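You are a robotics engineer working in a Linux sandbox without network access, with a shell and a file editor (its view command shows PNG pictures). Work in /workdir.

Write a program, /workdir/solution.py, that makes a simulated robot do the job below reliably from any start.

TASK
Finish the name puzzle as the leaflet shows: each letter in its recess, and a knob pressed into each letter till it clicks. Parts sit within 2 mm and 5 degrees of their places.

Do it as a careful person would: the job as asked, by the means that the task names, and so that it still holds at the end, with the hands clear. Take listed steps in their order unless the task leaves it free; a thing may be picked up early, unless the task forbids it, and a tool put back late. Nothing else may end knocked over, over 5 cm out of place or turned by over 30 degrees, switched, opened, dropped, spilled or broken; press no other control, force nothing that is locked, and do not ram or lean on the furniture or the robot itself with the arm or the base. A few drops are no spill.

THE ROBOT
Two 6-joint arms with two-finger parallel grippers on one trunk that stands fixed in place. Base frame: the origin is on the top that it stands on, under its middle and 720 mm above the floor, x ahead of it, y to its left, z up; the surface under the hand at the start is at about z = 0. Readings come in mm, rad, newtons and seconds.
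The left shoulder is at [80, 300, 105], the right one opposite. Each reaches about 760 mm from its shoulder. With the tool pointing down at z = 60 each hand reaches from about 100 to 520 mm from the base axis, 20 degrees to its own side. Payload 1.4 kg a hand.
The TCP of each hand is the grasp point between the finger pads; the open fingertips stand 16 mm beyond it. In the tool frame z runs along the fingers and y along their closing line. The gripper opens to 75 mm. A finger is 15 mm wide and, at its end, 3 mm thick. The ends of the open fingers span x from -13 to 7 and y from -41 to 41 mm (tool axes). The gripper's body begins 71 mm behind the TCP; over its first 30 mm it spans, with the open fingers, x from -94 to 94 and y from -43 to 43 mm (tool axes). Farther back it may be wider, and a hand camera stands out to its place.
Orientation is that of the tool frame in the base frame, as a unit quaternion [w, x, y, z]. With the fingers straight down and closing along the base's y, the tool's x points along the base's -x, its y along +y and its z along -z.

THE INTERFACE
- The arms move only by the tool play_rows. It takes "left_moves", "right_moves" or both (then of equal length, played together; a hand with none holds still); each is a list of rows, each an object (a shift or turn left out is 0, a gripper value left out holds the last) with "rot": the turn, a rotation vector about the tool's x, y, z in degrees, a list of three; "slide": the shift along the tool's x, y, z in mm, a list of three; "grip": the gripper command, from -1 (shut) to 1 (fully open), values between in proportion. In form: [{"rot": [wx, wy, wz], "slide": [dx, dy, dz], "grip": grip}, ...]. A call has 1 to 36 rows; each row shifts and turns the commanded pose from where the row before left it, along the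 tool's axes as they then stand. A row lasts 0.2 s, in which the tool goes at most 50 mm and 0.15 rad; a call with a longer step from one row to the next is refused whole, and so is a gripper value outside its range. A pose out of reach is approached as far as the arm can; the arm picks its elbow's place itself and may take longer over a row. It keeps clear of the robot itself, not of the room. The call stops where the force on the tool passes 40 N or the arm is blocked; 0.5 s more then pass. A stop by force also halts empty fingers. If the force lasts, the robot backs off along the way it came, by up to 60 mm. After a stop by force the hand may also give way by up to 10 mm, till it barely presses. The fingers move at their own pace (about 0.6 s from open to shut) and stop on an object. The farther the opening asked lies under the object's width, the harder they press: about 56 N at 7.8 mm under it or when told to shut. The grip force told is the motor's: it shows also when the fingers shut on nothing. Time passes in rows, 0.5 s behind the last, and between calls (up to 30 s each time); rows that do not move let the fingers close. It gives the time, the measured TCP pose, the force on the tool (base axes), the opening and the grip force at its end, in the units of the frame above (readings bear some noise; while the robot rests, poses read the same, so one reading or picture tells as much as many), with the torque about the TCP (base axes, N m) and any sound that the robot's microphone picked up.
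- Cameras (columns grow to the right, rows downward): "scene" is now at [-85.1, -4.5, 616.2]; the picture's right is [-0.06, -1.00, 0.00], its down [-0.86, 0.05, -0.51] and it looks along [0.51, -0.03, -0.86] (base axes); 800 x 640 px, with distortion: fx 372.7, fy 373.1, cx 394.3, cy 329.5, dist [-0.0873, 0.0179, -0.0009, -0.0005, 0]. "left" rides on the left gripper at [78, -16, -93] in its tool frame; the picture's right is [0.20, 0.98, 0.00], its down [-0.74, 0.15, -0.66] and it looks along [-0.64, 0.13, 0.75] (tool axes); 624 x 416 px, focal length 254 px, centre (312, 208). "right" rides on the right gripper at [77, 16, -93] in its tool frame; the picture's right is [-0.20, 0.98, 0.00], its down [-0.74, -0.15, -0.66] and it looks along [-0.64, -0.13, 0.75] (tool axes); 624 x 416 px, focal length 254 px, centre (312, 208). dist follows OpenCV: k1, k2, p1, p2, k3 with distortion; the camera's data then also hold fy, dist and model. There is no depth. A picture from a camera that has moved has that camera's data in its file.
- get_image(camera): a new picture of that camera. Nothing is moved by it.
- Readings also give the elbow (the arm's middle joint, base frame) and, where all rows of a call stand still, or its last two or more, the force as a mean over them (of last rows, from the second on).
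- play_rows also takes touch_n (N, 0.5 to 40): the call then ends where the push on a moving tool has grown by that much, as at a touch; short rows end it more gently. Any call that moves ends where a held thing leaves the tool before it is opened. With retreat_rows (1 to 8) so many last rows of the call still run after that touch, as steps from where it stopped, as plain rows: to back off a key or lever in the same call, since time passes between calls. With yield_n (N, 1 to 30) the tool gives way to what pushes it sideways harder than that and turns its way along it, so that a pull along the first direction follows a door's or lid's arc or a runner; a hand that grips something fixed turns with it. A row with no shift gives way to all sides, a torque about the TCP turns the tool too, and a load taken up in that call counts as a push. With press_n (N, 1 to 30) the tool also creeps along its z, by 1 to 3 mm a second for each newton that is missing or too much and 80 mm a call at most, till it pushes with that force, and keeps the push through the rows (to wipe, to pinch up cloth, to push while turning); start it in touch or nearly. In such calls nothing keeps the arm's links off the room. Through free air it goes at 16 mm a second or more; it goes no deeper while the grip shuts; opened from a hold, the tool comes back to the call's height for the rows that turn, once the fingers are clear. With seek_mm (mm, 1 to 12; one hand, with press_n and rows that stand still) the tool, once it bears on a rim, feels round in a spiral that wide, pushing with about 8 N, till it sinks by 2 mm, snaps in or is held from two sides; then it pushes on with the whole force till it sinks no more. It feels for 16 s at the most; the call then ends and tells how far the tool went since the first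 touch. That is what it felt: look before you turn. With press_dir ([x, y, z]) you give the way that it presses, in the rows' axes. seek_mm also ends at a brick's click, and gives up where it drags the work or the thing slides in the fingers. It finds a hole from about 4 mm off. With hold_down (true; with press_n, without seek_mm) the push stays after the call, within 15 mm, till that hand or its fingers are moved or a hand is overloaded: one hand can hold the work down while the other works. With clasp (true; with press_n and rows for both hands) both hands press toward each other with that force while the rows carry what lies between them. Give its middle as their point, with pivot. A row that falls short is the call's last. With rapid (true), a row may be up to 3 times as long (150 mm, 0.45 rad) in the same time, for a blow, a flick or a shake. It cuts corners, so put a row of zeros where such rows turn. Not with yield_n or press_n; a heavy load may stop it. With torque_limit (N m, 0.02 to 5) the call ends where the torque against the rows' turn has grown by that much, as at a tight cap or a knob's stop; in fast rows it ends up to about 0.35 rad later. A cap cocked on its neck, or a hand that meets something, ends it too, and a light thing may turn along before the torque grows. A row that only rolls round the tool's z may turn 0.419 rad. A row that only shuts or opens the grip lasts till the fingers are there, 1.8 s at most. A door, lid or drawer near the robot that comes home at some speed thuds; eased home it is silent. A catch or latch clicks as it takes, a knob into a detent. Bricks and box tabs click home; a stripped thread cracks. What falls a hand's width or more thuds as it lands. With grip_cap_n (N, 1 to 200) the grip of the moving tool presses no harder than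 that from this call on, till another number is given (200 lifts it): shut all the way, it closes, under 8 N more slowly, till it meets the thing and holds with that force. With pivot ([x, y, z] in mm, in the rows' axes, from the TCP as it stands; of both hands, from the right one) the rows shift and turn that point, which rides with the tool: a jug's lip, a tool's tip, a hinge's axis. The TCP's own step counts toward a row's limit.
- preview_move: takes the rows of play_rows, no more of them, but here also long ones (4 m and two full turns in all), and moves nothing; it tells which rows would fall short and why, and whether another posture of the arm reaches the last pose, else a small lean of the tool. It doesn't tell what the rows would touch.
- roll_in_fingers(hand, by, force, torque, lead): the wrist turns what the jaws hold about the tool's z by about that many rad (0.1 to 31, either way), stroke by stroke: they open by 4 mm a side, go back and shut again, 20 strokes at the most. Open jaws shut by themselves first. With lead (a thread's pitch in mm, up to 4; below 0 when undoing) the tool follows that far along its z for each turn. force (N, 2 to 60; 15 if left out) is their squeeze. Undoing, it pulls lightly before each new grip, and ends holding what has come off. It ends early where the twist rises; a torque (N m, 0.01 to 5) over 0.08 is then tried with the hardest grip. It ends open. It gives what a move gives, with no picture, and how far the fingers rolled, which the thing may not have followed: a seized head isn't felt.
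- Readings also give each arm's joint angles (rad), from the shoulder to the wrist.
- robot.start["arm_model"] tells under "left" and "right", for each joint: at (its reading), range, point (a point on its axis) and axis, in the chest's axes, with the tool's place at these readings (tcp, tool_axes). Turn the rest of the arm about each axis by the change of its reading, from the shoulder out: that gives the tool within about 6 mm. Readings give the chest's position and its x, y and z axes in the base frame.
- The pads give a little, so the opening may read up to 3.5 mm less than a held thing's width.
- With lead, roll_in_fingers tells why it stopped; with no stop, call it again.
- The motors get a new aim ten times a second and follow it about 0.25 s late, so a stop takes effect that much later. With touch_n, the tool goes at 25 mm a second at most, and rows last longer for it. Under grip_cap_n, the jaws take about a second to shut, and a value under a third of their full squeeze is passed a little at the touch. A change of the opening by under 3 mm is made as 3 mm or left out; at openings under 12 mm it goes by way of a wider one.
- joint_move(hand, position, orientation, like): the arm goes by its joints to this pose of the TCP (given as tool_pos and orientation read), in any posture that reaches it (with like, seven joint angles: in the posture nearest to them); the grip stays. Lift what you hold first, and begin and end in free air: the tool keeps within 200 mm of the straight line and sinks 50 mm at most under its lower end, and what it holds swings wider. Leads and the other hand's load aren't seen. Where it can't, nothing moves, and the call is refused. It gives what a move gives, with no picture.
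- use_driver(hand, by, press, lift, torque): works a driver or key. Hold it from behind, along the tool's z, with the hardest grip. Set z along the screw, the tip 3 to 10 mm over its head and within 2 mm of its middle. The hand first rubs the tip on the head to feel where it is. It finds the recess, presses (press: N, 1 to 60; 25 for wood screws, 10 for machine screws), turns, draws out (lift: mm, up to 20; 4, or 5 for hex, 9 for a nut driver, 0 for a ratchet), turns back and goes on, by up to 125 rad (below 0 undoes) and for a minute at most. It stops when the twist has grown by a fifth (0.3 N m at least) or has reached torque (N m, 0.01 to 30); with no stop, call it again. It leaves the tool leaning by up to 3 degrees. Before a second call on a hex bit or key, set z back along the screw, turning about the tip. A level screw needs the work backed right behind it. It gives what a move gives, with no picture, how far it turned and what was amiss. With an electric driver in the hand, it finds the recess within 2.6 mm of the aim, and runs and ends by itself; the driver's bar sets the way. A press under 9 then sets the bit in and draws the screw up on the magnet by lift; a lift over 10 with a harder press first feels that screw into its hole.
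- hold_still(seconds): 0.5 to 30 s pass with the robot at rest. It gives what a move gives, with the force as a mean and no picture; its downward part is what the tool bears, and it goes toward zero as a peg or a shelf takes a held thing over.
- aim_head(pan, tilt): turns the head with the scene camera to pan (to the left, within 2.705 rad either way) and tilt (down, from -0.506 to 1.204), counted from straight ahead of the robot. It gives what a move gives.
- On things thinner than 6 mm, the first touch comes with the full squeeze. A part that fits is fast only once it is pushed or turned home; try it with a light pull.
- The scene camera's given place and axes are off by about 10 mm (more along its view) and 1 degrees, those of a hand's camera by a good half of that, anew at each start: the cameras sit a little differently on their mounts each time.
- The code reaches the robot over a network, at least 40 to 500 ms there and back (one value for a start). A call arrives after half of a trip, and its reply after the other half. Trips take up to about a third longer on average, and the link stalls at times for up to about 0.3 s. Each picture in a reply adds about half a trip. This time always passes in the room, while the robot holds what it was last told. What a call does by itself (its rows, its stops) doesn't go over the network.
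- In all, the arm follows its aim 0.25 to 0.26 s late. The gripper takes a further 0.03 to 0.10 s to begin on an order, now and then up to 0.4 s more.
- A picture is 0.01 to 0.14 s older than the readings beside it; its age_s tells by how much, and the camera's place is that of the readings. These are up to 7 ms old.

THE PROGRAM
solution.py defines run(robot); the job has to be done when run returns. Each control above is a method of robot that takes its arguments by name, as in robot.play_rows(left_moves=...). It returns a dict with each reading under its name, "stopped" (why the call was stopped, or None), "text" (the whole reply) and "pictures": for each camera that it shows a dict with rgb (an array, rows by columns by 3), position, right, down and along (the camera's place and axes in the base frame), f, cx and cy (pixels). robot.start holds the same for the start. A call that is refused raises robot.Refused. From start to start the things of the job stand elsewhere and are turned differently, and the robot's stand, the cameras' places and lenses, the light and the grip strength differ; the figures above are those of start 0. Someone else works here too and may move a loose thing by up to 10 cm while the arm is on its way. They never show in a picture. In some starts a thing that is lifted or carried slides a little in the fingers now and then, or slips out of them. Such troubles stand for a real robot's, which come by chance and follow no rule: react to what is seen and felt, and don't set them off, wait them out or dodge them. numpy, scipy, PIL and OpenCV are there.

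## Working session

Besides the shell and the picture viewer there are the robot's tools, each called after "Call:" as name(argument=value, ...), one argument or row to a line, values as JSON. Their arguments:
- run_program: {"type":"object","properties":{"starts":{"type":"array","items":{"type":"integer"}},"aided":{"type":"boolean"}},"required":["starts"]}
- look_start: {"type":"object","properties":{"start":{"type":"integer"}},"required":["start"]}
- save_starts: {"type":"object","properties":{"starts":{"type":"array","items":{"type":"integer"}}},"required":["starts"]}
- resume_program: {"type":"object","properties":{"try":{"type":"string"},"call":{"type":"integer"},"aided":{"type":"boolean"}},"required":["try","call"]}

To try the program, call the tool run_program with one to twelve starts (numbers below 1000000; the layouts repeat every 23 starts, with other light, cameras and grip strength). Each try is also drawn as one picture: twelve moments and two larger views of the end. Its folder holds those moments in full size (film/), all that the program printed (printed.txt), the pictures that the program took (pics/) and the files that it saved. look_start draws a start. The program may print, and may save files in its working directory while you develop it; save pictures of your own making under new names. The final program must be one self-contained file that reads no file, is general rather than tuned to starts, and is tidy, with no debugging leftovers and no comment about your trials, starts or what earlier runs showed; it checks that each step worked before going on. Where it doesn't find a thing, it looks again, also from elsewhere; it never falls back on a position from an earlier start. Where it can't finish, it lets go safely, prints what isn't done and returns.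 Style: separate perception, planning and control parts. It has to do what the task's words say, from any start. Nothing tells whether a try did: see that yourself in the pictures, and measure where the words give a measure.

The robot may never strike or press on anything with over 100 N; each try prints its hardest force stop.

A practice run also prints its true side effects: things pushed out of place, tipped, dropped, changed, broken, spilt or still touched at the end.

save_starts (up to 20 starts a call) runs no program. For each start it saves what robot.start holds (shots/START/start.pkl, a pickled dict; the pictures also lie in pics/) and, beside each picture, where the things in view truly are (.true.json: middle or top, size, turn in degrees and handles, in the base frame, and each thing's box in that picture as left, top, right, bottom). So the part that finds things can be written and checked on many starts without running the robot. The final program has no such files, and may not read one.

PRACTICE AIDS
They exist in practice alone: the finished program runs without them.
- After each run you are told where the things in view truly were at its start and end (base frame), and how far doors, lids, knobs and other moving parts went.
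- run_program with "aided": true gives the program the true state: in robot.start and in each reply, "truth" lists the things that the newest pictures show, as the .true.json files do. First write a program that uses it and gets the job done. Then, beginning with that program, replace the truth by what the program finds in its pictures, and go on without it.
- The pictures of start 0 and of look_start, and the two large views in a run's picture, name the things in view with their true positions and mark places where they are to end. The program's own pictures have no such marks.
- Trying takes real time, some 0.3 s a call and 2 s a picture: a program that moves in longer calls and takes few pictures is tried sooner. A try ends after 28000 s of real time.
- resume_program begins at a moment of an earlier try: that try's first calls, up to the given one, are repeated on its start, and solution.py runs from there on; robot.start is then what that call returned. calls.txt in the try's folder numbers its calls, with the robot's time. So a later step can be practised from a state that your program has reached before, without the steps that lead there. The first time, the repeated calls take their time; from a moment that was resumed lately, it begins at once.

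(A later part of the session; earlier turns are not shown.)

Call:
run_program(
  starts=[121,115,116,118,120,122,131,132,133,134,135,137],
)

```text
start 121: the program ran to its end; ended at 1927 s after 1227 calls; force stops 0; side effects: none; picture: runs/032_start121/film.png
truly, at the start (base frame, mm): puzzle letter middle [164.0, -117.0, 14.0], turned -128.0 degrees; puzzle letter middle [176.0, -245.0, 14.0], turned 103.0 degrees; puzzle letter middle [149.0, 590.0, 11.0], turned 179.0 degrees; puzzle letter middle [372.0, -219.0, 14.0], turned 31.0 degrees; puzzle letter middle [347.0, 467.0, 14.0], turned 18.0 degrees; puzzle knob middle [335.0, 525.0, 22.0], turned -90.0 degrees; puzzle knob middle [255.0, 616.0, 6.0], turned 90.0 degrees; puzzle knob middle [295.0, -167.0, 12.0], turned -77.0 degrees; puzzle knob middle [241.0, -103.0, 12.0], turned -4.0 degrees; yellow t-shirt middle [140.0, 740.0, 32.0], its own corners (two of the hem, then the upper outer ends) [[144.0, 661.0, 1.0], [141.0, 733.0, 1.0], [244.0, 779.0, 1.0], [65.0, 679.0, 1.0]], the middle of its top edge [165.0, 834.0, 2.0], 21% lying open; round gift tag middle [715.0, -232.0, 154.0], turned 90.0 degrees; badge shell middle [725.0, -380.0, 143.0], turned 90.0 degrees; gift tag rack middle [715.0, -160.0, 147.0], turned 90.0 degrees; round gift tag middle [715.0, -160.0, 154.0], turned 90.0 degrees
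truly, at the end (base frame, mm): puzzle letter middle [294.0, 278.0, 21.0], turned -90.0 degrees; puzzle letter middle [294.0, 210.0, 21.0], turned -90.0 degrees; puzzle letter middle [294.0, 145.0, 21.0], turned 90.0 degrees; puzzle letter middle [294.0, 80.0, 21.0], turned -90.0 degrees; puzzle letter middle [294.0, 19.0, 21.0], turned -90.0 degrees; puzzle knob middle [294.0, 278.0, 34.0], turned 90.0 degrees; puzzle knob middle [294.0, 145.0, 34.0], turned 99.0 degrees; puzzle knob middle [286.0, 31.0, 34.0], turned 92.0 degrees; puzzle knob middle [309.0, 210.0, 34.0], turned 146.0 degrees; puzzle knob middle [294.0, 91.0, 34.0], turned 56.0 degrees; yellow t-shirt middle [140.0, 740.0, 32.0], its own corners (two of the hem, then the upper outer ends) [[144.0, 661.0, 1.0], [141.0, 733.0, 1.0], [244.0, 779.0, 1.0], [65.0, 679.0, 1.0]], the middle of its top edge [165.0, 834.0, 2.0], 21% lying open
Setback at the A: the right arm was stopped: stopped in row 5 (right hand): the held thing left the tool; the commanded pose is now the measured one.
Setback at the A: a knob is no longer where it was.
Setback at the L: the left arm was stopped: out of reach.
Setback at the L: the left arm was stopped: out of reach.
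The puzzle is finished.

start 115: the program ran to its end; ended at 2228 s after 1279 calls; force stops 0; side effects: none; picture: runs/032_start115/film.png
truly, at the start (base frame, mm): puzzle letter middle [239.0, -318.0, 14.0], turned -107.0 degrees; puzzle letter middle [197.0, -224.0, 14.0], turned 6.0 degrees; puzzle letter middle [204.0, 209.0, 14.0], turned 36.0 degrees; puzzle letter middle [158.0, -395.0, 14.0], turned 92.0 degrees; puzzle letter middle [331.0, 252.0, 14.0], turned 111.0 degrees; puzzle knob middle [377.0, 301.0, 12.0], turned 41.0 degrees; puzzle knob middle [199.0, 86.0, 12.0], turned -168.0 degrees; puzzle knob middle [306.0, 399.0, 6.0], turned -95.0 degrees; puzzle knob middle [353.0, -477.0, 6.0], turned -57.0 degrees; puzzle knob middle [369.0, -272.0, 12.0], turned -109.0 degrees; name puzzle base middle [295.0, -50.0, 12.0], turned -90.0 degrees; project board middle [275.0, -50.0, 8.0], turned -90.0 degrees; yellow t-shirt middle [140.0, 540.0, 32.0], its own corners (two of the hem, then the upper outer ends) [[144.0, 461.0, 1.0], [141.0, 533.0, 1.0], [244.0, 579.0, 1.0], [65.0, 479.0, 1.0]], the middle of its top edge [165.0, 634.0, 2.0], 21% lying open; leaflet middle [502.0, 41.0, 273.0], turned -89.0 degrees; dish of teal paint middle [710.0, 340.0, 148.0], turned 90.0 degrees; round gift tag middle [715.0, -288.0, 154.0], turned 90.0 degrees
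truly, at the end (base frame, mm): puzzle letter middle [294.0, 78.0, 21.0], turned -90.0 degrees; puzzle letter middle [294.0, 11.0, 21.0], turned -90.0 degrees; puzzle letter middle [294.0, -54.0, 21.0], turned -90.0 degrees; puzzle letter middle [294.0, -119.0, 21.0], turned -90.0 degrees; puzzle letter middle [294.0, -181.0, 21.0], turned -90.0 degrees; puzzle knob middle [294.0, -54.0, 34.0], turned -102.0 degrees; puzzle knob middle [294.0, 78.0, 34.0], turned 99.0 degrees; puzzle knob middle [294.0, -108.0, 34.0], turned 112.0 degrees; puzzle knob middle [309.0, 11.0, 34.0], turned 100.0 degrees; puzzle knob middle [286.0, -169.0, 34.0], turned -33.0 degrees; yellow t-shirt middle [140.0, 540.0, 32.0], its own corners (two of the hem, then the upper outer ends) [[144.0, 461.0, 1.0], [141.0, 533.0, 1.0], [244.0, 579.0, 1.0], [65.0, 479.0, 1.0]], the middle of its top edge [165.0, 634.0, 2.0], 21% lying open
Setback at the L: something lies where the L was to go.
Setback while laying a part down: something lies where the L was to go.
Setback at the A: a knob is no longer where it was.
The puzzle is finished.

start 116: the program ran to its end; ended at 1641 s after 1137 calls; force stops 0; side effects: none; picture: runs/032_start116/film.png
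truly, at the start (base frame, mm): puzzle letter middle [335.0, -305.0, 14.0], turned -12.0 degrees; puzzle letter middle [289.0, -478.0, 12.0], turned -33.0 degrees; puzzle letter middle [177.0, 257.0, 14.0], turned -145.0 degrees; puzzle letter middle [198.0, -395.0, 14.0], turned 47.0 degrees; puzzle letter middle [376.0, 191.0, 14.0], turned -93.0 degrees; puzzle knob middle [391.0, 340.0, 12.0], turned -44.0 degrees; puzzle knob middle [239.0, 159.0, 12.0], turned 124.0 degrees; puzzle knob middle [303.0, 264.0, 12.0], turned 87.0 degrees; puzzle knob middle [371.0, -122.0, 12.0], turned -63.0 degrees; puzzle knob middle [188.0, -280.0, 12.0], turned 170.0 degrees; name puzzle base middle [295.0, -50.0, 12.0], turned -90.0 degrees; project board middle [275.0, -50.0, 8.0], turned -90.0 degrees; leaflet middle [528.0, -99.0, 273.0], turned -94.0 degrees; yellow t-shirt middle [140.0, 540.0, 32.0], its own corners (two of the hem, then the upper outer ends) [[144.0, 461.0, 1.0], [141.0, 533.0, 1.0], [244.0, 579.0, 1.0], [65.0, 479.0, 1.0]], the middle of its top edge [165.0, 634.0, 2.0], 21% lying open; filled resin mould middle [700.0, 230.0, 146.0], turned 90.0 degrees; dish of teal paint middle [710.0, 340.0, 148.0], turned 90.0 degrees
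truly, at the end (base frame, mm): puzzle letter middle [295.0, 77.0, 21.0], turned -90.0 degrees; puzzle letter middle [296.0, 10.0, 21.0], turned -90.0 degrees; puzzle letter middle [295.0, -55.0, 21.0], turned 90.0 degrees; puzzle letter middle [296.0, -120.0, 21.0], turned -90.0 degrees; puzzle letter middle [295.0, -182.0, 21.0], turned -90.0 degrees; puzzle knob middle [287.0, -170.0, 34.0], turned -77.0 degrees; puzzle knob middle [295.0, -55.0, 34.0], turned 77.0 degrees; puzzle knob middle [296.0, -109.0, 34.0], turned -122.0 degrees; puzzle knob middle [295.0, 77.0, 34.0], turned -68.0 degrees; puzzle knob middle [311.0, 10.0, 34.0], turned -102.0 degrees; yellow t-shirt middle [140.0, 540.0, 32.0], its own corners (two of the hem, then the upper outer ends) [[144.0, 461.0, 1.0], [141.0, 533.0, 1.0], [244.0, 579.0, 1.0], [65.0, 479.0, 1.0]], the middle of its top edge [165.0, 634.0, 2.0], 21% lying open
The puzzle is finished.

start 118: the program ran to its end; ended at 1699 s after 1199 calls; force stops 0; side effects: none; picture: runs/032_start118/film.png
truly, at the start (base frame, mm): puzzle letter middle [338.0, -138.0, 14.0], turned -54.0 degrees; puzzle letter middle [191.0, -267.0, 14.0], turned 130.0 degrees; puzzle letter middle [160.0, 567.0, 14.0], turned 77.0 degrees; puzzle letter middle [186.0, -169.0, 14.0], turned -52.0 degrees; puzzle letter middle [344.0, 467.0, 14.0], turned -7.0 degrees; puzzle knob middle [353.0, 346.0, 12.0], turned -159.0 degrees; puzzle knob middle [209.0, 412.0, 12.0], turned 58.0 degrees; puzzle knob middle [337.0, -281.0, 6.0], turned -82.0 degrees; puzzle knob middle [389.0, -247.0, 12.0], turned 2.0 degrees; name puzzle base middle [295.0, 150.0, 12.0], turned -90.0 degrees; project board middle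 [275.0, 150.0, 8.0], turned -90.0 degrees; leaflet middle [539.0, 237.0, 273.0], turned -92.0 degrees; round gift tag middle [715.0, -232.0, 154.0], turned 90.0 degrees; badge shell middle [725.0, -380.0, 143.0], turned 90.0 degrees; gift tag rack middle [715.0, -160.0, 147.0], turned 90.0 degrees; round gift tag middle [715.0, -160.0, 154.0], turned 90.0 degrees
truly, at the end (base frame, mm): puzzle letter middle [294.0, 278.0, 21.0], turned -90.0 degrees; puzzle letter middle [294.0, 211.0, 21.0], turned -90.0 degrees; puzzle letter middle [294.0, 145.0, 21.0], turned -90.0 degrees; puzzle letter middle [294.0, 81.0, 21.0], turned -89.0 degrees; puzzle letter middle [294.0, 19.0, 21.0], turned -90.0 degrees; puzzle knob middle [294.0, 278.0, 34.0], turned 109.0 degrees; puzzle knob middle [294.0, 92.0, 34.0], turned 100.0 degrees; puzzle knob middle [309.0, 211.0, 34.0], turned 33.0 degrees; puzzle knob middle [286.0, 31.0, 34.0], turned -127.0 degrees; puzzle knob middle [294.0, 145.0, 34.0], turned 79.0 degrees; yellow t-shirt middle [140.0, 740.0, 32.0], its own corners (two of the hem, then the upper outer ends) [[144.0, 661.0, 1.0], [141.0, 733.0, 1.0], [244.0, 779.0, 1.0], [65.0, 679.0, 1.0]], the middle of its top edge [165.0, 834.0, 2.0], 21% lying open
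Setback at the E: the E is not seen lying in its recess.
Setback at the A: a knob is no longer where it was.
The puzzle is finished.

start 120: the program ran to its end; ended at 2811 s after 1867 calls; force stops 0; side effects: none; picture: runs/032_start120/film.png
truly, at the start (base frame, mm): puzzle letter middle [370.0, -227.0, 14.0], turned 10.0 degrees; puzzle letter middle [202.0, -332.0, 14.0], turned 49.0 degrees; puzzle letter middle [295.0, 289.0, 14.0], turned -26.0 degrees; puzzle letter middle [290.0, -183.0, 14.0], turned -112.0 degrees; puzzle letter middle [344.0, 380.0, 14.0], turned 88.0 degrees; puzzle knob middle [358.0, 322.0, 12.0], turned 27.0 degrees; puzzle knob middle [192.0, 439.0, 12.0], turned -59.0 degrees; puzzle knob middle [201.0, 237.0, 12.0], turned -159.0 degrees; puzzle knob middle [212.0, -178.0, 12.0], turned 145.0 degrees; puzzle knob middle [340.0, -356.0, 12.0], turned 14.0 degrees; name puzzle base middle [295.0, 50.0, 12.0], turned -90.0 degrees; project board middle [275.0, 50.0, 8.0], turned -90.0 degrees; leaflet middle [518.0, -33.0, 273.0], turned -91.0 degrees; filled resin mould middle [700.0, 330.0, 146.0], turned 90.0 degrees; yellow t-shirt middle [140.0, 640.0, 32.0], its own corners (two of the hem, then the upper outer ends) [[144.0, 561.0, 1.0], [141.0, 633.0, 1.0], [244.0, 679.0, 1.0], [65.0, 579.0, 1.0]], the middle of its top edge [165.0, 734.0, 2.0], 21% lying open; gift tag rack middle [715.0, -260.0, 147.0], turned 90.0 degrees
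truly, at the end (base frame, mm): puzzle letter middle [294.0, 179.0, 21.0], turned 90.0 degrees; puzzle letter middle [296.0, 111.0, 21.0], turned -90.0 degrees; puzzle letter middle [294.0, 46.0, 21.0], turned -90.0 degrees; puzzle letter middle [294.0, -19.0, 21.0], turned -90.0 degrees; puzzle letter middle [294.0, -81.0, 21.0], turned -90.0 degrees; puzzle knob middle [294.0, 46.0, 34.0], turned 49.0 degrees; puzzle knob middle [311.0, 111.0, 34.0], turned -8.0 degrees; puzzle knob middle [294.0, 179.0, 34.0], turned 59.0 degrees; puzzle knob middle [286.0, -69.0, 34.0], turned -89.0 degrees; puzzle knob middle [294.0, -8.0, 34.0], turned -99.0 degrees; yellow t-shirt middle [140.0, 640.0, 32.0], its own corners (two of the hem, then the upper outer ends) [[144.0, 561.0, 1.0], [141.0, 633.0, 1.0], [244.0, 679.0, 1.0], [65.0, 579.0, 1.0]], the middle of its top edge [165.0, 734.0, 2.0], 21% lying open
Setback at the Z: the Z is not seen well in the fingers.
Setback at the L: the L is not seen lying in its recess.
Setback at the A: the A is not seen under the knob.
Setback at the A: the A is not seen under the knob.
Setback at the A: the A is not seen under the knob.
Setback while laying a part down: the left arm was stopped: stopped in row 22 (left hand): the held thing left the tool; the commanded pose is now the measured one.
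Setback at the Z: something is in the way of the fingers.
Setback at the Z: the Z is not seen under the knob.
Setback at the E: something is in the way of the fingers.
The puzzle is finished.

start 122: the program ran to its end; ended at 2434 s after 1353 calls; force stops 0; side effects: none; picture: runs/032_start122/film.png
truly, at the start (base frame, mm): puzzle letter middle [369.0, -349.0, 14.0], turned -92.0 degrees; puzzle letter middle [179.0, 221.0, 14.0], turned 131.0 degrees; puzzle letter middle [290.0, -282.0, 14.0], turned 145.0 degrees; puzzle letter middle [365.0, 370.0, 14.0], turned 90.0 degrees; puzzle knob middle [359.0, 296.0, 12.0], turned 29.0 degrees; puzzle knob middle [222.0, 111.0, 12.0], turned -55.0 degrees; puzzle knob middle [213.0, 421.0, 6.0], turned 163.0 degrees; puzzle knob middle [374.0, -169.0, 12.0], turned 81.0 degrees; puzzle knob middle [223.0, -400.0, 12.0], turned -33.0 degrees; name puzzle base middle [295.0, -50.0, 12.0], turned -90.0 degrees; project board middle [275.0, -50.0, 8.0], turned -90.0 degrees; yellow t-shirt middle [140.0, 540.0, 32.0], its own corners (two of the hem, then the upper outer ends) [[144.0, 461.0, 1.0], [141.0, 533.0, 1.0], [244.0, 579.0, 1.0], [65.0, 479.0, 1.0]], the middle of its top edge [165.0, 634.0, 2.0], 21% lying open; leaflet middle [515.0, 9.0, 273.0], turned -94.0 degrees; dish of teal paint middle [710.0, 340.0, 148.0], turned 90.0 degrees; round gift tag middle [715.0, -288.0, 154.0], turned 90.0 degrees; gift tag rack middle [715.0, -360.0, 147.0], turned 90.0 degrees
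truly, at the end (base frame, mm): puzzle letter middle [295.0, 78.0, 21.0], turned 90.0 degrees; puzzle letter middle [295.0, 10.0, 21.0], turned -90.0 degrees; puzzle letter middle [295.0, -56.0, 21.0], turned -90.0 degrees; puzzle letter middle [295.0, -120.0, 21.0], turned -90.0 degrees; puzzle letter middle [295.0, -181.0, 21.0], turned -90.0 degrees; puzzle knob middle [287.0, -169.0, 34.0], turned -112.0 degrees; puzzle knob middle [295.0, -56.0, 34.0], turned -135.0 degrees; puzzle knob middle [310.0, 11.0, 34.0], turned 77.0 degrees; puzzle knob middle [295.0, 78.0, 34.0], turned 43.0 degrees; puzzle knob middle [295.0, -109.0, 34.0], turned -127.0 degrees; yellow t-shirt middle [140.0, 540.0, 32.0], its own corners (two of the hem, then the upper outer ends) [[144.0, 461.0, 1.0], [141.0, 533.0, 1.0], [244.0, 579.0, 1.0], [65.0, 479.0, 1.0]], the middle of its top edge [165.0, 634.0, 2.0], 21% lying open
Setback at the H: the knob is sliding out of the fingers.
Setback at the A: the A is not seen under the knob.
The puzzle is finished.

start 131: the program ran to its end; ended at 1957 s after 1352 calls; force stops 0; side effects: none; picture: runs/032_start131/film.png
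truly, at the start (base frame, mm): puzzle letter middle [258.0, -375.0, 14.0], turned -15.0 degrees; puzzle letter middle [155.0, -302.0, 14.0], turned -80.0 degrees; puzzle letter middle [242.0, 390.0, 11.0], turned -68.0 degrees; puzzle letter middle [197.0, -469.0, 14.0], turned -165.0 degrees; puzzle letter middle [376.0, 294.0, 14.0], turned 19.0 degrees; puzzle knob middle [343.0, 151.0, 12.0], turned 54.0 degrees; puzzle knob middle [182.0, 144.0, 12.0], turned -85.0 degrees; puzzle knob middle [277.0, 269.0, 12.0], turned -117.0 degrees; puzzle knob middle [373.0, -393.0, 12.0], turned 98.0 degrees; puzzle knob middle [298.0, -463.0, 12.0], turned -5.0 degrees; name puzzle base middle [295.0, -50.0, 12.0], turned -90.0 degrees; project board middle [275.0, -50.0, 8.0], turned -90.0 degrees; yellow t-shirt middle [140.0, 540.0, 32.0], its own corners (two of the hem, then the upper outer ends) [[144.0, 461.0, 1.0], [141.0, 533.0, 1.0], [244.0, 579.0, 1.0], [65.0, 479.0, 1.0]], the middle of its top edge [165.0, 634.0, 2.0], 21% lying open; leaflet middle [528.0, 59.0, 273.0], turned -94.0 degrees; dish of teal paint middle [710.0, 340.0, 148.0], turned 90.0 degrees; round gift tag middle [715.0, -288.0, 154.0], turned 90.0 degrees
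truly, at the end (base frame, mm): puzzle letter middle [295.0, 78.0, 21.0], turned 90.0 degrees; puzzle letter middle [296.0, 10.0, 21.0], turned -90.0 degrees; puzzle letter middle [295.0, -55.0, 21.0], turned -90.0 degrees; puzzle letter middle [295.0, -120.0, 21.0], turned -90.0 degrees; puzzle letter middle [295.0, -182.0, 21.0], turned -90.0 degrees; puzzle knob middle [295.0, -109.0, 34.0], turned -80.0 degrees; puzzle knob middle [295.0, -55.0, 34.0], turned -126.0 degrees; puzzle knob middle [295.0, 78.0, 34.0], turned 68.0 degrees; puzzle knob middle [287.0, -170.0, 34.0], turned -94.0 degrees; puzzle knob middle [311.0, 10.0, 34.0], turned -101.0 degrees; yellow t-shirt middle [140.0, 540.0, 32.0], its own corners (two of the hem, then the upper outer ends) [[144.0, 461.0, 1.0], [141.0, 533.0, 1.0], [244.0, 579.0, 1.0], [65.0, 479.0, 1.0]], the middle of its top edge [165.0, 634.0, 2.0], 21% lying open
Setback at the A: the fingers did not get hold of the A.
Setback at the Z: the knob has swung in the fingers.
Setback while laying a part down: something lies where the knob was to go.
Setback at the Z: a knob is no longer where it was.
The puzzle is finished.

start 132: the program ran to its end; ended at 2098 s after 1322 calls; force stops 0; side effects: none; picture: runs/032_start132/film.png
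truly, at the start (base frame, mm): puzzle letter middle [370.0, -281.0, 14.0], turned -36.0 degrees; puzzle letter middle [332.0, -474.0, 13.0], turned 139.0 degrees; puzzle letter middle [261.0, 212.0, 14.0], turned -61.0 degrees; puzzle letter middle [217.0, -421.0, 14.0], turned -71.0 degrees; puzzle letter middle [362.0, 354.0, 14.0], turned 152.0 degrees; puzzle knob middle [382.0, 291.0, 12.0], turned 19.0 degrees; puzzle knob middle [187.0, 223.0, 12.0], turned 84.0 degrees; puzzle knob middle [170.0, 151.0, 12.0], turned 137.0 degrees; puzzle knob middle [258.0, -353.0, 12.0], turned -24.0 degrees; puzzle knob middle [301.0, -291.0, 12.0], turned 82.0 degrees; name puzzle base middle [295.0, -50.0, 12.0], turned -90.0 degrees; project board middle [275.0, -50.0, 8.0], turned -90.0 degrees; leaflet middle [523.0, -100.0, 273.0], turned -84.0 degrees; yellow t-shirt middle [140.0, 540.0, 32.0], its own corners (two of the hem, then the upper outer ends) [[144.0, 461.0, 1.0], [141.0, 533.0, 1.0], [244.0, 579.0, 1.0], [65.0, 479.0, 1.0]], the middle of its top edge [165.0, 634.0, 2.0], 21% lying open; filled resin mould middle [700.0, 230.0, 146.0], turned 90.0 degrees; dish of teal paint middle [710.0, 340.0, 148.0], turned 90.0 degrees
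truly, at the end (base frame, mm): puzzle letter middle [294.0, 77.0, 21.0], turned 90.0 degrees; puzzle letter middle [294.0, 10.0, 21.0], turned -90.0 degrees; puzzle letter middle [294.0, -56.0, 21.0], turned -90.0 degrees; puzzle letter middle [294.0, -119.0, 21.0], turned -90.0 degrees; puzzle letter middle [294.0, -182.0, 21.0], turned -90.0 degrees; puzzle knob middle [286.0, -170.0, 34.0], turned -77.0 degrees; puzzle knob middle [294.0, -108.0, 34.0], turned -90.0 degrees; puzzle knob middle [309.0, 10.0, 34.0], turned -125.0 degrees; puzzle knob middle [294.0, 77.0, 34.0], turned -112.0 degrees; puzzle knob middle [294.0, -56.0, 34.0], turned -125.0 degrees; yellow t-shirt middle [140.0, 540.0, 32.0], its own corners (two of the hem, then the upper outer ends) [[144.0, 461.0, 1.0], [141.0, 533.0, 1.0], [244.0, 579.0, 1.0], [65.0, 479.0, 1.0]], the middle of its top edge [165.0, 634.0, 2.0], 21% lying open
Setback at the H: a knob is no longer where it was.
Setback at the Z: the knob has swung in the fingers.
The puzzle is finished.

start 133: the program ran to its end; ended at 2098 s after 1497 calls; force stops 0; side effects: none; picture: runs/032_start133/film.png
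truly, at the start (base frame, mm): puzzle letter middle [191.0, -148.0, 14.0], turned 11.0 degrees; puzzle letter middle [175.0, -337.0, 14.0], turned -25.0 degrees; puzzle letter middle [318.0, -225.0, 14.0], turned -27.0 degrees; puzzle letter middle [342.0, 335.0, 14.0], turned 85.0 degrees; puzzle knob middle [382.0, 242.0, 12.0], turned -11.0 degrees; puzzle knob middle [242.0, 290.0, 12.0], turned 34.0 degrees; puzzle knob middle [353.0, -337.0, 12.0], turned 43.0 degrees; puzzle knob middle [371.0, -279.0, 12.0], turned -141.0 degrees; name puzzle base middle [295.0, 50.0, 12.0], turned -90.0 degrees; project board middle [275.0, 50.0, 8.0], turned -90.0 degrees; leaflet middle [522.0, 136.0, 273.0], turned -97.0 degrees; yellow t-shirt middle [140.0, 640.0, 32.0], its own corners (two of the hem, then the upper outer ends) [[144.0, 561.0, 1.0], [141.0, 633.0, 1.0], [244.0, 679.0, 1.0], [65.0, 579.0, 1.0]], the middle of its top edge [165.0, 734.0, 2.0], 21% lying open; gift tag rack middle [715.0, -260.0, 147.0], turned 90.0 degrees; round gift tag middle [715.0, -260.0, 154.0], turned 90.0 degrees; round gift tag middle [715.0, -332.0, 154.0], turned 90.0 degrees; round gift tag middle [715.0, -188.0, 154.0], turned 90.0 degrees
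truly, at the end (base frame, mm): puzzle letter middle [294.0, 179.0, 21.0], turned 90.0 degrees; puzzle letter middle [295.0, 112.0, 21.0], turned -90.0 degrees; puzzle letter middle [295.0, 46.0, 21.0], turned 90.0 degrees; puzzle letter middle [294.0, -19.0, 21.0], turned -90.0 degrees; puzzle letter middle [294.0, -81.0, 21.0], turned -90.0 degrees; puzzle knob middle [294.0, 179.0, 34.0], turned 134.0 degrees; puzzle knob middle [294.0, -8.0, 34.0], turned -88.0 degrees; puzzle knob middle [310.0, 112.0, 34.0], turned -101.0 degrees; puzzle knob middle [286.0, -69.0, 34.0], turned -87.0 degrees; puzzle knob middle [295.0, 46.0, 34.0], turned -100.0 degrees; yellow t-shirt middle [140.0, 640.0, 32.0], its own corners (two of the hem, then the upper outer ends) [[144.0, 561.0, 1.0], [141.0, 633.0, 1.0], [244.0, 679.0, 1.0], [65.0, 579.0, 1.0]], the middle of its top edge [165.0, 734.0, 2.0], 21% lying open
Setback at the A: the knob has swung in the fingers.
Setback at the A: a knob is no longer where it was.
The puzzle is finished.

start 134: the program ran to its end; ended at 1832 s after 1299 calls; force stops 0; side effects: none; picture: runs/032_start134/film.png
truly, at the start (base frame, mm): puzzle letter middle [255.0, -477.0, 12.0], turned 15.0 degrees; puzzle letter middle [173.0, -281.0, 14.0], turned -166.0 degrees; puzzle letter middle [133.0, 117.0, 11.0], turned -102.0 degrees; puzzle letter middle [364.0, 256.0, 14.0], turned 176.0 degrees; puzzle knob middle [371.0, 16.0, 12.0], turned -51.0 degrees; puzzle knob middle [173.0, 243.0, 12.0], turned -176.0 degrees; puzzle knob middle [224.0, 413.0, 6.0], turned 79.0 degrees; puzzle knob middle [307.0, -378.0, 12.0], turned 138.0 degrees; puzzle knob middle [379.0, -106.0, 12.0], turned -30.0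 degrees; name puzzle base middle [295.0, -50.0, 12.0], turned -90.0 degrees; project board middle [275.0, -50.0, 8.0], turned -90.0 degrees; leaflet middle [539.0, -104.0, 273.0], turned -87.0 degrees; yellow t-shirt middle [140.0, 540.0, 32.0], its own corners (two of the hem, then the upper outer ends) [[144.0, 461.0, 1.0], [141.0, 533.0, 1.0], [244.0, 579.0, 1.0], [65.0, 479.0, 1.0]], the middle of its top edge [165.0, 634.0, 2.0], 21% lying open; filled resin mould middle [700.0, 230.0, 146.0], turned 90.0 degrees; dish of teal paint middle [710.0, 340.0, 148.0], turned 90.0 degrees; foam dauber middle [700.0, 430.0, 190.0], turned 90.0 degrees
truly, at the end (base frame, mm): puzzle letter middle [295.0, 77.0, 21.0], turned -90.0 degrees; puzzle letter middle [295.0, 10.0, 21.0], turned -90.0 degrees; puzzle letter middle [295.0, -56.0, 21.0], turned -90.0 degrees; puzzle letter middle [295.0, -120.0, 21.0], turned -90.0 degrees; puzzle letter middle [295.0, -182.0, 21.0], turned -90.0 degrees; puzzle knob middle [310.0, 11.0, 34.0], turned 56.0 degrees; puzzle knob middle [295.0, -109.0, 34.0], turned -134.0 degrees; puzzle knob middle [287.0, -170.0, 34.0], turned -100.0 degrees; puzzle knob middle [295.0, -56.0, 34.0], turned -80.0 degrees; puzzle knob middle [295.0, 77.0, 34.0], turned 55.0 degrees; yellow t-shirt middle [140.0, 540.0, 32.0], its own corners (two of the hem, then the upper outer ends) [[144.0, 461.0, 1.0], [141.0, 533.0, 1.0], [244.0, 579.0, 1.0], [65.0, 479.0, 1.0]], the middle of its top edge [165.0, 634.0, 2.0], 21% lying open
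Setback at the H: the knob is sliding out of the fingers.
The puzzle is finished.

start 135: the program ran to its end; ended at 1907 s after 1205 calls; force stops 0; side effects: none; picture: runs/032_start135/film.png
truly, at the start (base frame, mm): puzzle letter middle [357.0, -129.0, 14.0], turned 73.0 degrees; puzzle letter middle [148.0, -109.0, 12.0], turned -167.0 degrees; puzzle letter middle [195.0, 584.0, 11.0], turned -27.0 degrees; puzzle letter middle [239.0, -122.0, 14.0], turned 166.0 degrees; puzzle letter middle [335.0, 400.0, 14.0], turned 170.0 degrees; puzzle knob middle [387.0, 322.0, 12.0], turned 49.0 degrees; puzzle knob middle [256.0, 612.0, 6.0], turned 139.0 degrees; puzzle knob middle [261.0, 454.0, 12.0], turned -100.0 degrees; puzzle knob middle [186.0, -198.0, 12.0], turned 171.0 degrees; puzzle knob middle [335.0, -234.0, 12.0], turned -15.0 degrees; yellow t-shirt middle [140.0, 740.0, 32.0], its own corners (two of the hem, then the upper outer ends) [[144.0, 661.0, 1.0], [141.0, 733.0, 1.0], [244.0, 779.0, 1.0], [65.0, 679.0, 1.0]], the middle of its top edge [165.0, 834.0, 2.0], 21% lying open; round gift tag middle [715.0, -232.0, 154.0], turned 90.0 degrees; project board middle [275.0, 150.0, 8.0], turned -90.0 degrees; badge shell middle [725.0, -380.0, 143.0], turned 90.0 degrees; name puzzle base middle [295.0, 150.0, 12.0], turned -90.0 degrees; gift tag rack middle [715.0, -160.0, 147.0], turned 90.0 degrees
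truly, at the end (base frame, mm): puzzle letter middle [294.0, 278.0, 21.0], turned -90.0 degrees; puzzle letter middle [294.0, 211.0, 21.0], turned -90.0 degrees; puzzle letter middle [294.0, 145.0, 21.0], turned -90.0 degrees; puzzle letter middle [295.0, 81.0, 21.0], turned -90.0 degrees; puzzle letter middle [294.0, 20.0, 21.0], turned -90.0 degrees; puzzle knob middle [309.0, 211.0, 34.0], turned 123.0 degrees; puzzle knob middle [295.0, 92.0, 34.0], turned 121.0 degrees; puzzle knob middle [294.0, 278.0, 34.0], turned 89.0 degrees; puzzle knob middle [294.0, 145.0, 34.0], turned 82.0 degrees; puzzle knob middle [286.0, 32.0, 34.0], turned 61.0 degrees; yellow t-shirt middle [140.0, 740.0, 32.0], its own corners (two of the hem, then the upper outer ends) [[144.0, 661.0, 1.0], [141.0, 733.0, 1.0], [244.0, 779.0, 1.0], [65.0, 679.0, 1.0]], the middle of its top edge [165.0, 834.0, 2.0], 21% lying open
Setback at the L: the L has slid too far in the fingers.
The puzzle is finished.

start 137: the program ran to its end; ended at 1828 s after 1348 calls; force stops 0; side effects: none; picture: runs/032_start137/film.png
truly, at the start (base frame, mm): puzzle letter middle [195.0, -447.0, 14.0], turned -89.0 degrees; puzzle letter middle [145.0, -210.0, 11.0], turned 15.0 degrees; puzzle letter middle [256.0, 194.0, 14.0], turned -40.0 degrees; puzzle letter middle [203.0, -376.0, 14.0], turned -151.0 degrees; puzzle letter middle [342.0, 194.0, 14.0], turned 132.0 degrees; puzzle knob middle [380.0, 294.0, 12.0], turned 130.0 degrees; puzzle knob middle [187.0, 184.0, 12.0], turned 91.0 degrees; puzzle knob middle [165.0, 339.0, 12.0], turned 175.0 degrees; puzzle knob middle [291.0, -283.0, 12.0], turned 96.0 degrees; puzzle knob middle [386.0, -395.0, 12.0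], turned -125.0 degrees; name puzzle base middle [295.0, -50.0, 12.0], turned -90.0 degrees; project board middle [275.0, -50.0, 8.0], turned -90.0 degrees; yellow t-shirt middle [140.0, 540.0, 32.0], its own corners (two of the hem, then the upper outer ends) [[144.0, 461.0, 1.0], [141.0, 533.0, 1.0], [244.0, 579.0, 1.0], [65.0, 479.0, 1.0]], the middle of its top edge [165.0, 634.0, 2.0], 21% lying open; leaflet middle [541.0, 33.0, 273.0], turned -91.0 degrees; dish of teal paint middle [710.0, 340.0, 148.0], turned 90.0 degrees; round gift tag middle [715.0, -288.0, 154.0], turned 90.0 degrees
truly, at the end (base frame, mm): puzzle letter middle [296.0, 79.0, 21.0], turned 90.0 degrees; puzzle letter middle [295.0, 11.0, 21.0], turned -90.0 degrees; puzzle letter middle [295.0, -54.0, 21.0], turned -90.0 degrees; puzzle letter middle [295.0, -119.0, 21.0], turned -90.0 degrees; puzzle letter middle [295.0, -181.0, 21.0], turned -90.0 degrees; puzzle knob middle [287.0, -169.0, 34.0], turned -90.0 degrees; puzzle knob middle [295.0, -54.0, 34.0], turned 109.0 degrees; puzzle knob middle [296.0, 79.0, 34.0], turned 109.0 degrees; puzzle knob middle [310.0, 11.0, 34.0], turned 99.0 degrees; puzzle knob middle [296.0, -108.0, 34.0], turned -90.0 degrees; yellow t-shirt middle [140.0, 540.0, 32.0], its own corners (two of the hem, then the upper outer ends) [[144.0, 461.0, 1.0], [141.0, 533.0, 1.0], [244.0, 579.0, 1.0], [65.0, 479.0, 1.0]], the middle of its top edge [165.0, 634.0, 2.0], 21% lying open
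The puzzle is finished.
```

```bash
cd /workdir; cmp solution.py dev/final_a.py && echo same; ls runs/032_start121; head -5 runs/032_start121/calls.txt | cut -c1-250; for d in runs/032_*; do cmp -s $d/solution.py solution.py && s=same; echo "$d $s lines $(wc -l < $d/calls.txt) snap $(grep -a -c -i -E 'snap|click' $d/calls.txt) thud $(grep -a -c -i thud $d/calls.txt) stopped $(grep -a -c -i stopped $d/calls.txt)"; done
```

```text
same
calls.txt
film
film.png
pics
printed.txt
solution.py
1 0.8 s joint_move
2 5.7 s play_rows
3 6.5 s joint_move
4 11.4 s play_rows
5 12.7 s aim_head
runs/032_start115 same lines 1279 snap 0 thud 0 stopped 0
runs/032_start116 same lines 1137 snap 0 thud 0 stopped 0
runs/032_start118 same lines 1199 snap 0 thud 0 stopped 0
runs/032_start120 same lines 1867 snap 0 thud 0 stopped 0
runs/032_start121 same lines 1227 snap 0 thud 0 stopped 0
runs/032_start122 same lines 1353 snap 0 thud 0 stopped 0
runs/032_start131 same lines 1352 snap 0 thud 0 stopped 0
runs/032_start132 same lines 1322 snap 0 thud 0 stopped 0
runs/032_start133 same lines 1497 snap 0 thud 0 stopped 0
runs/032_start134 same lines 1299 snap 0 thud 0 stopped 0
runs/032_start135 same lines 1205 snap 0 thud 0 stopped 0
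runs/032_start137 same lines 1348 snap 0 thud 0 stopped 0
```

View /workdir/runs/032_start121/film.png

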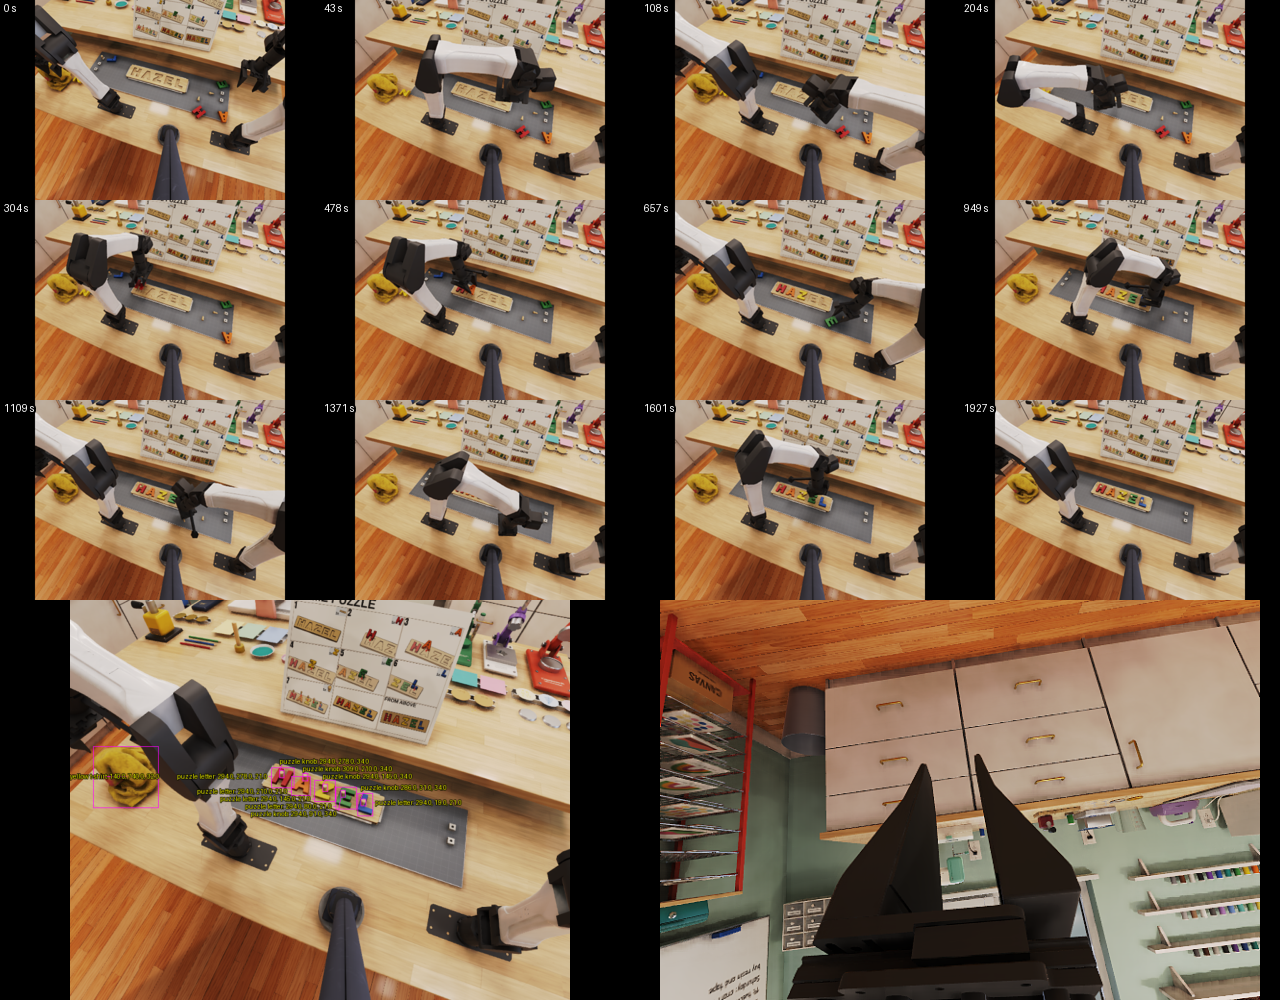

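View /workdir/runs/032_start120/film.png

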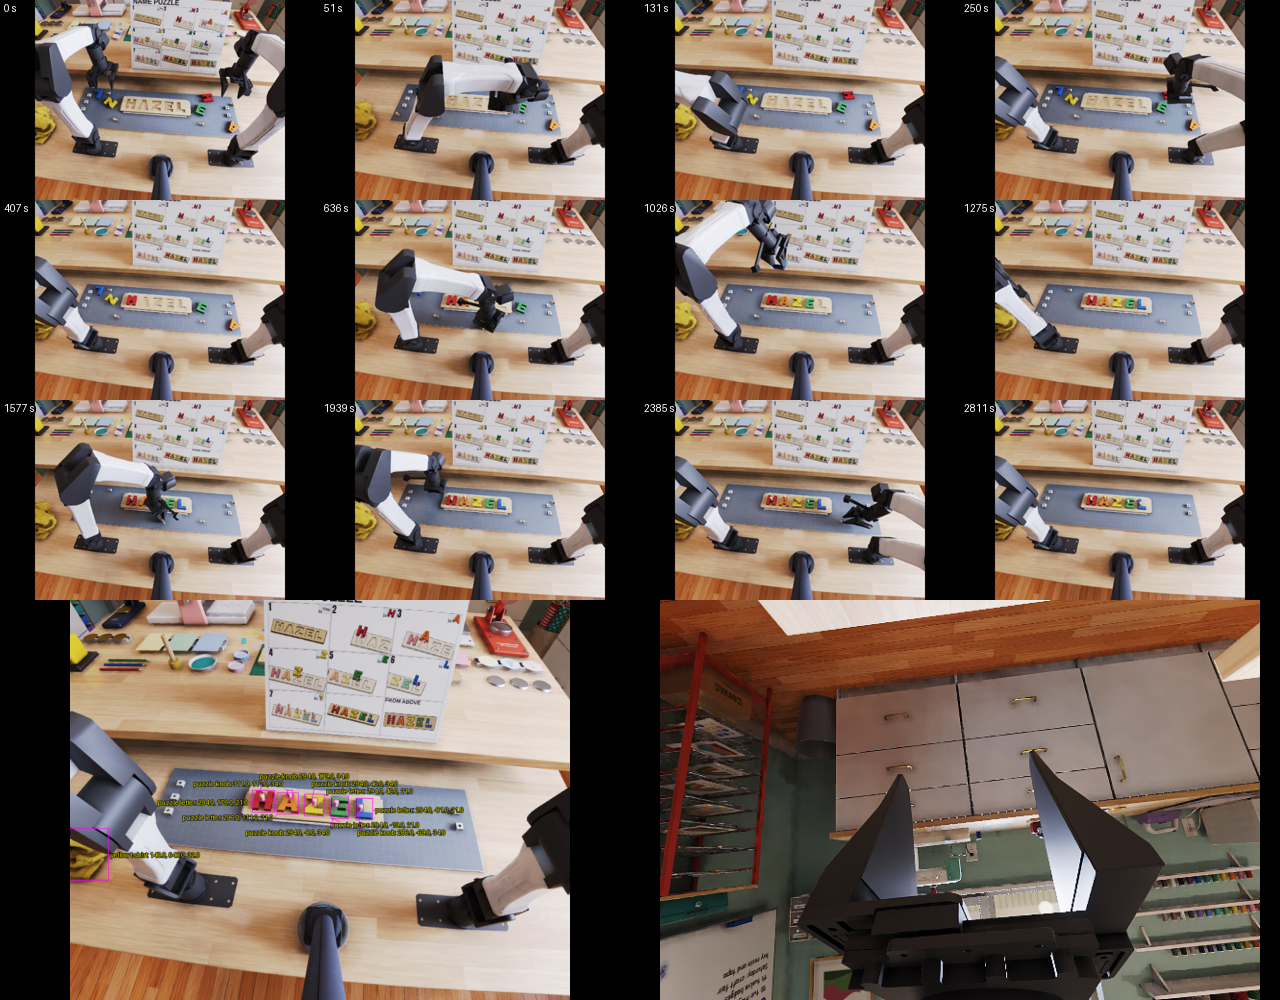

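```bash
cd /workdir && cmp solution.py dev/final_a.py && echo identical && python -m py_compile solution.py && wc -l solution.py && grep -nE "open\(|truth|pickle|imwrite|\.save\(" solution.py | head; ls; ls -d */ | head -50
```

```text
identical
2598 solution.py
__pycache__
dev
m1.png
pics
runs
shots
solution.py
start0
__pycache__/
dev/
pics/
runs/
shots/
start0/
```

```bash
cd /workdir && for f in $(find . -path '*032*' -name printed.txt | sort); do echo "== $f"; cat "$f" | cut -c1-200; done | head -200
```

```text
== ./runs/032_start115/printed.txt
Setback at the L: something lies where the L was to go.
Setback while laying a part down: something lies where the L was to go.
Setback at the A: a knob is no longer where it was.
The puzzle is finished.
== ./runs/032_start116/printed.txt
The puzzle is finished.
== ./runs/032_start118/printed.txt
Setback at the E: the E is not seen lying in its recess.
Setback at the A: a knob is no longer where it was.
The puzzle is finished.
== ./runs/032_start120/printed.txt
Setback at the Z: the Z is not seen well in the fingers.
Setback at the L: the L is not seen lying in its recess.
Setback at the A: the A is not seen under the knob.
Setback at the A: the A is not seen under the knob.
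Setback at the A: the A is not seen under the knob.
Setback while laying a part down: the left arm was stopped: stopped in row 22 (left hand): the held thing left the tool; the commanded pose is now the measured one.
Setback at the Z: something is in the way of the fingers.
Setback at the Z: the Z is not seen under the knob.
Setback at the E: something is in the way of the fingers.
The puzzle is finished.
== ./runs/032_start121/printed.txt
Setback at the A: the right arm was stopped: stopped in row 5 (right hand): the held thing left the tool; the commanded pose is now the measured one.
Setback at the A: a knob is no longer where it was.
Setback at the L: the left arm was stopped: out of reach.
Setback at the L: the left arm was stopped: out of reach.
The puzzle is finished.
== ./runs/032_start122/printed.txt
Setback at the H: the knob is sliding out of the fingers.
Setback at the A: the A is not seen under the knob.
The puzzle is finished.
== ./runs/032_start131/printed.txt
Setback at the A: the fingers did not get hold of the A.
Setback at the Z: the knob has swung in the fingers.
Setback while laying a part down: something lies where the knob was to go.
Setback at the Z: a knob is no longer where it was.
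The puzzle is finished.
== ./runs/032_start132/printed.txt
Setback at the H: a knob is no longer where it was.
Setback at the Z: the knob has swung in the fingers.
The puzzle is finished.
== ./runs/032_start133/printed.txt
Setback at the A: the knob has swung in the fingers.
Setback at the A: a knob is no longer where it was.
The puzzle is finished.
== ./runs/032_start134/printed.txt
Setback at the H: the knob is sliding out of the fingers.
The puzzle is finished.
== ./runs/032_start135/printed.txt
Setback at the L: the L has slid too far in the fingers.
The puzzle is finished.
== ./runs/032_start137/printed.txt
The puzzle is finished.
```

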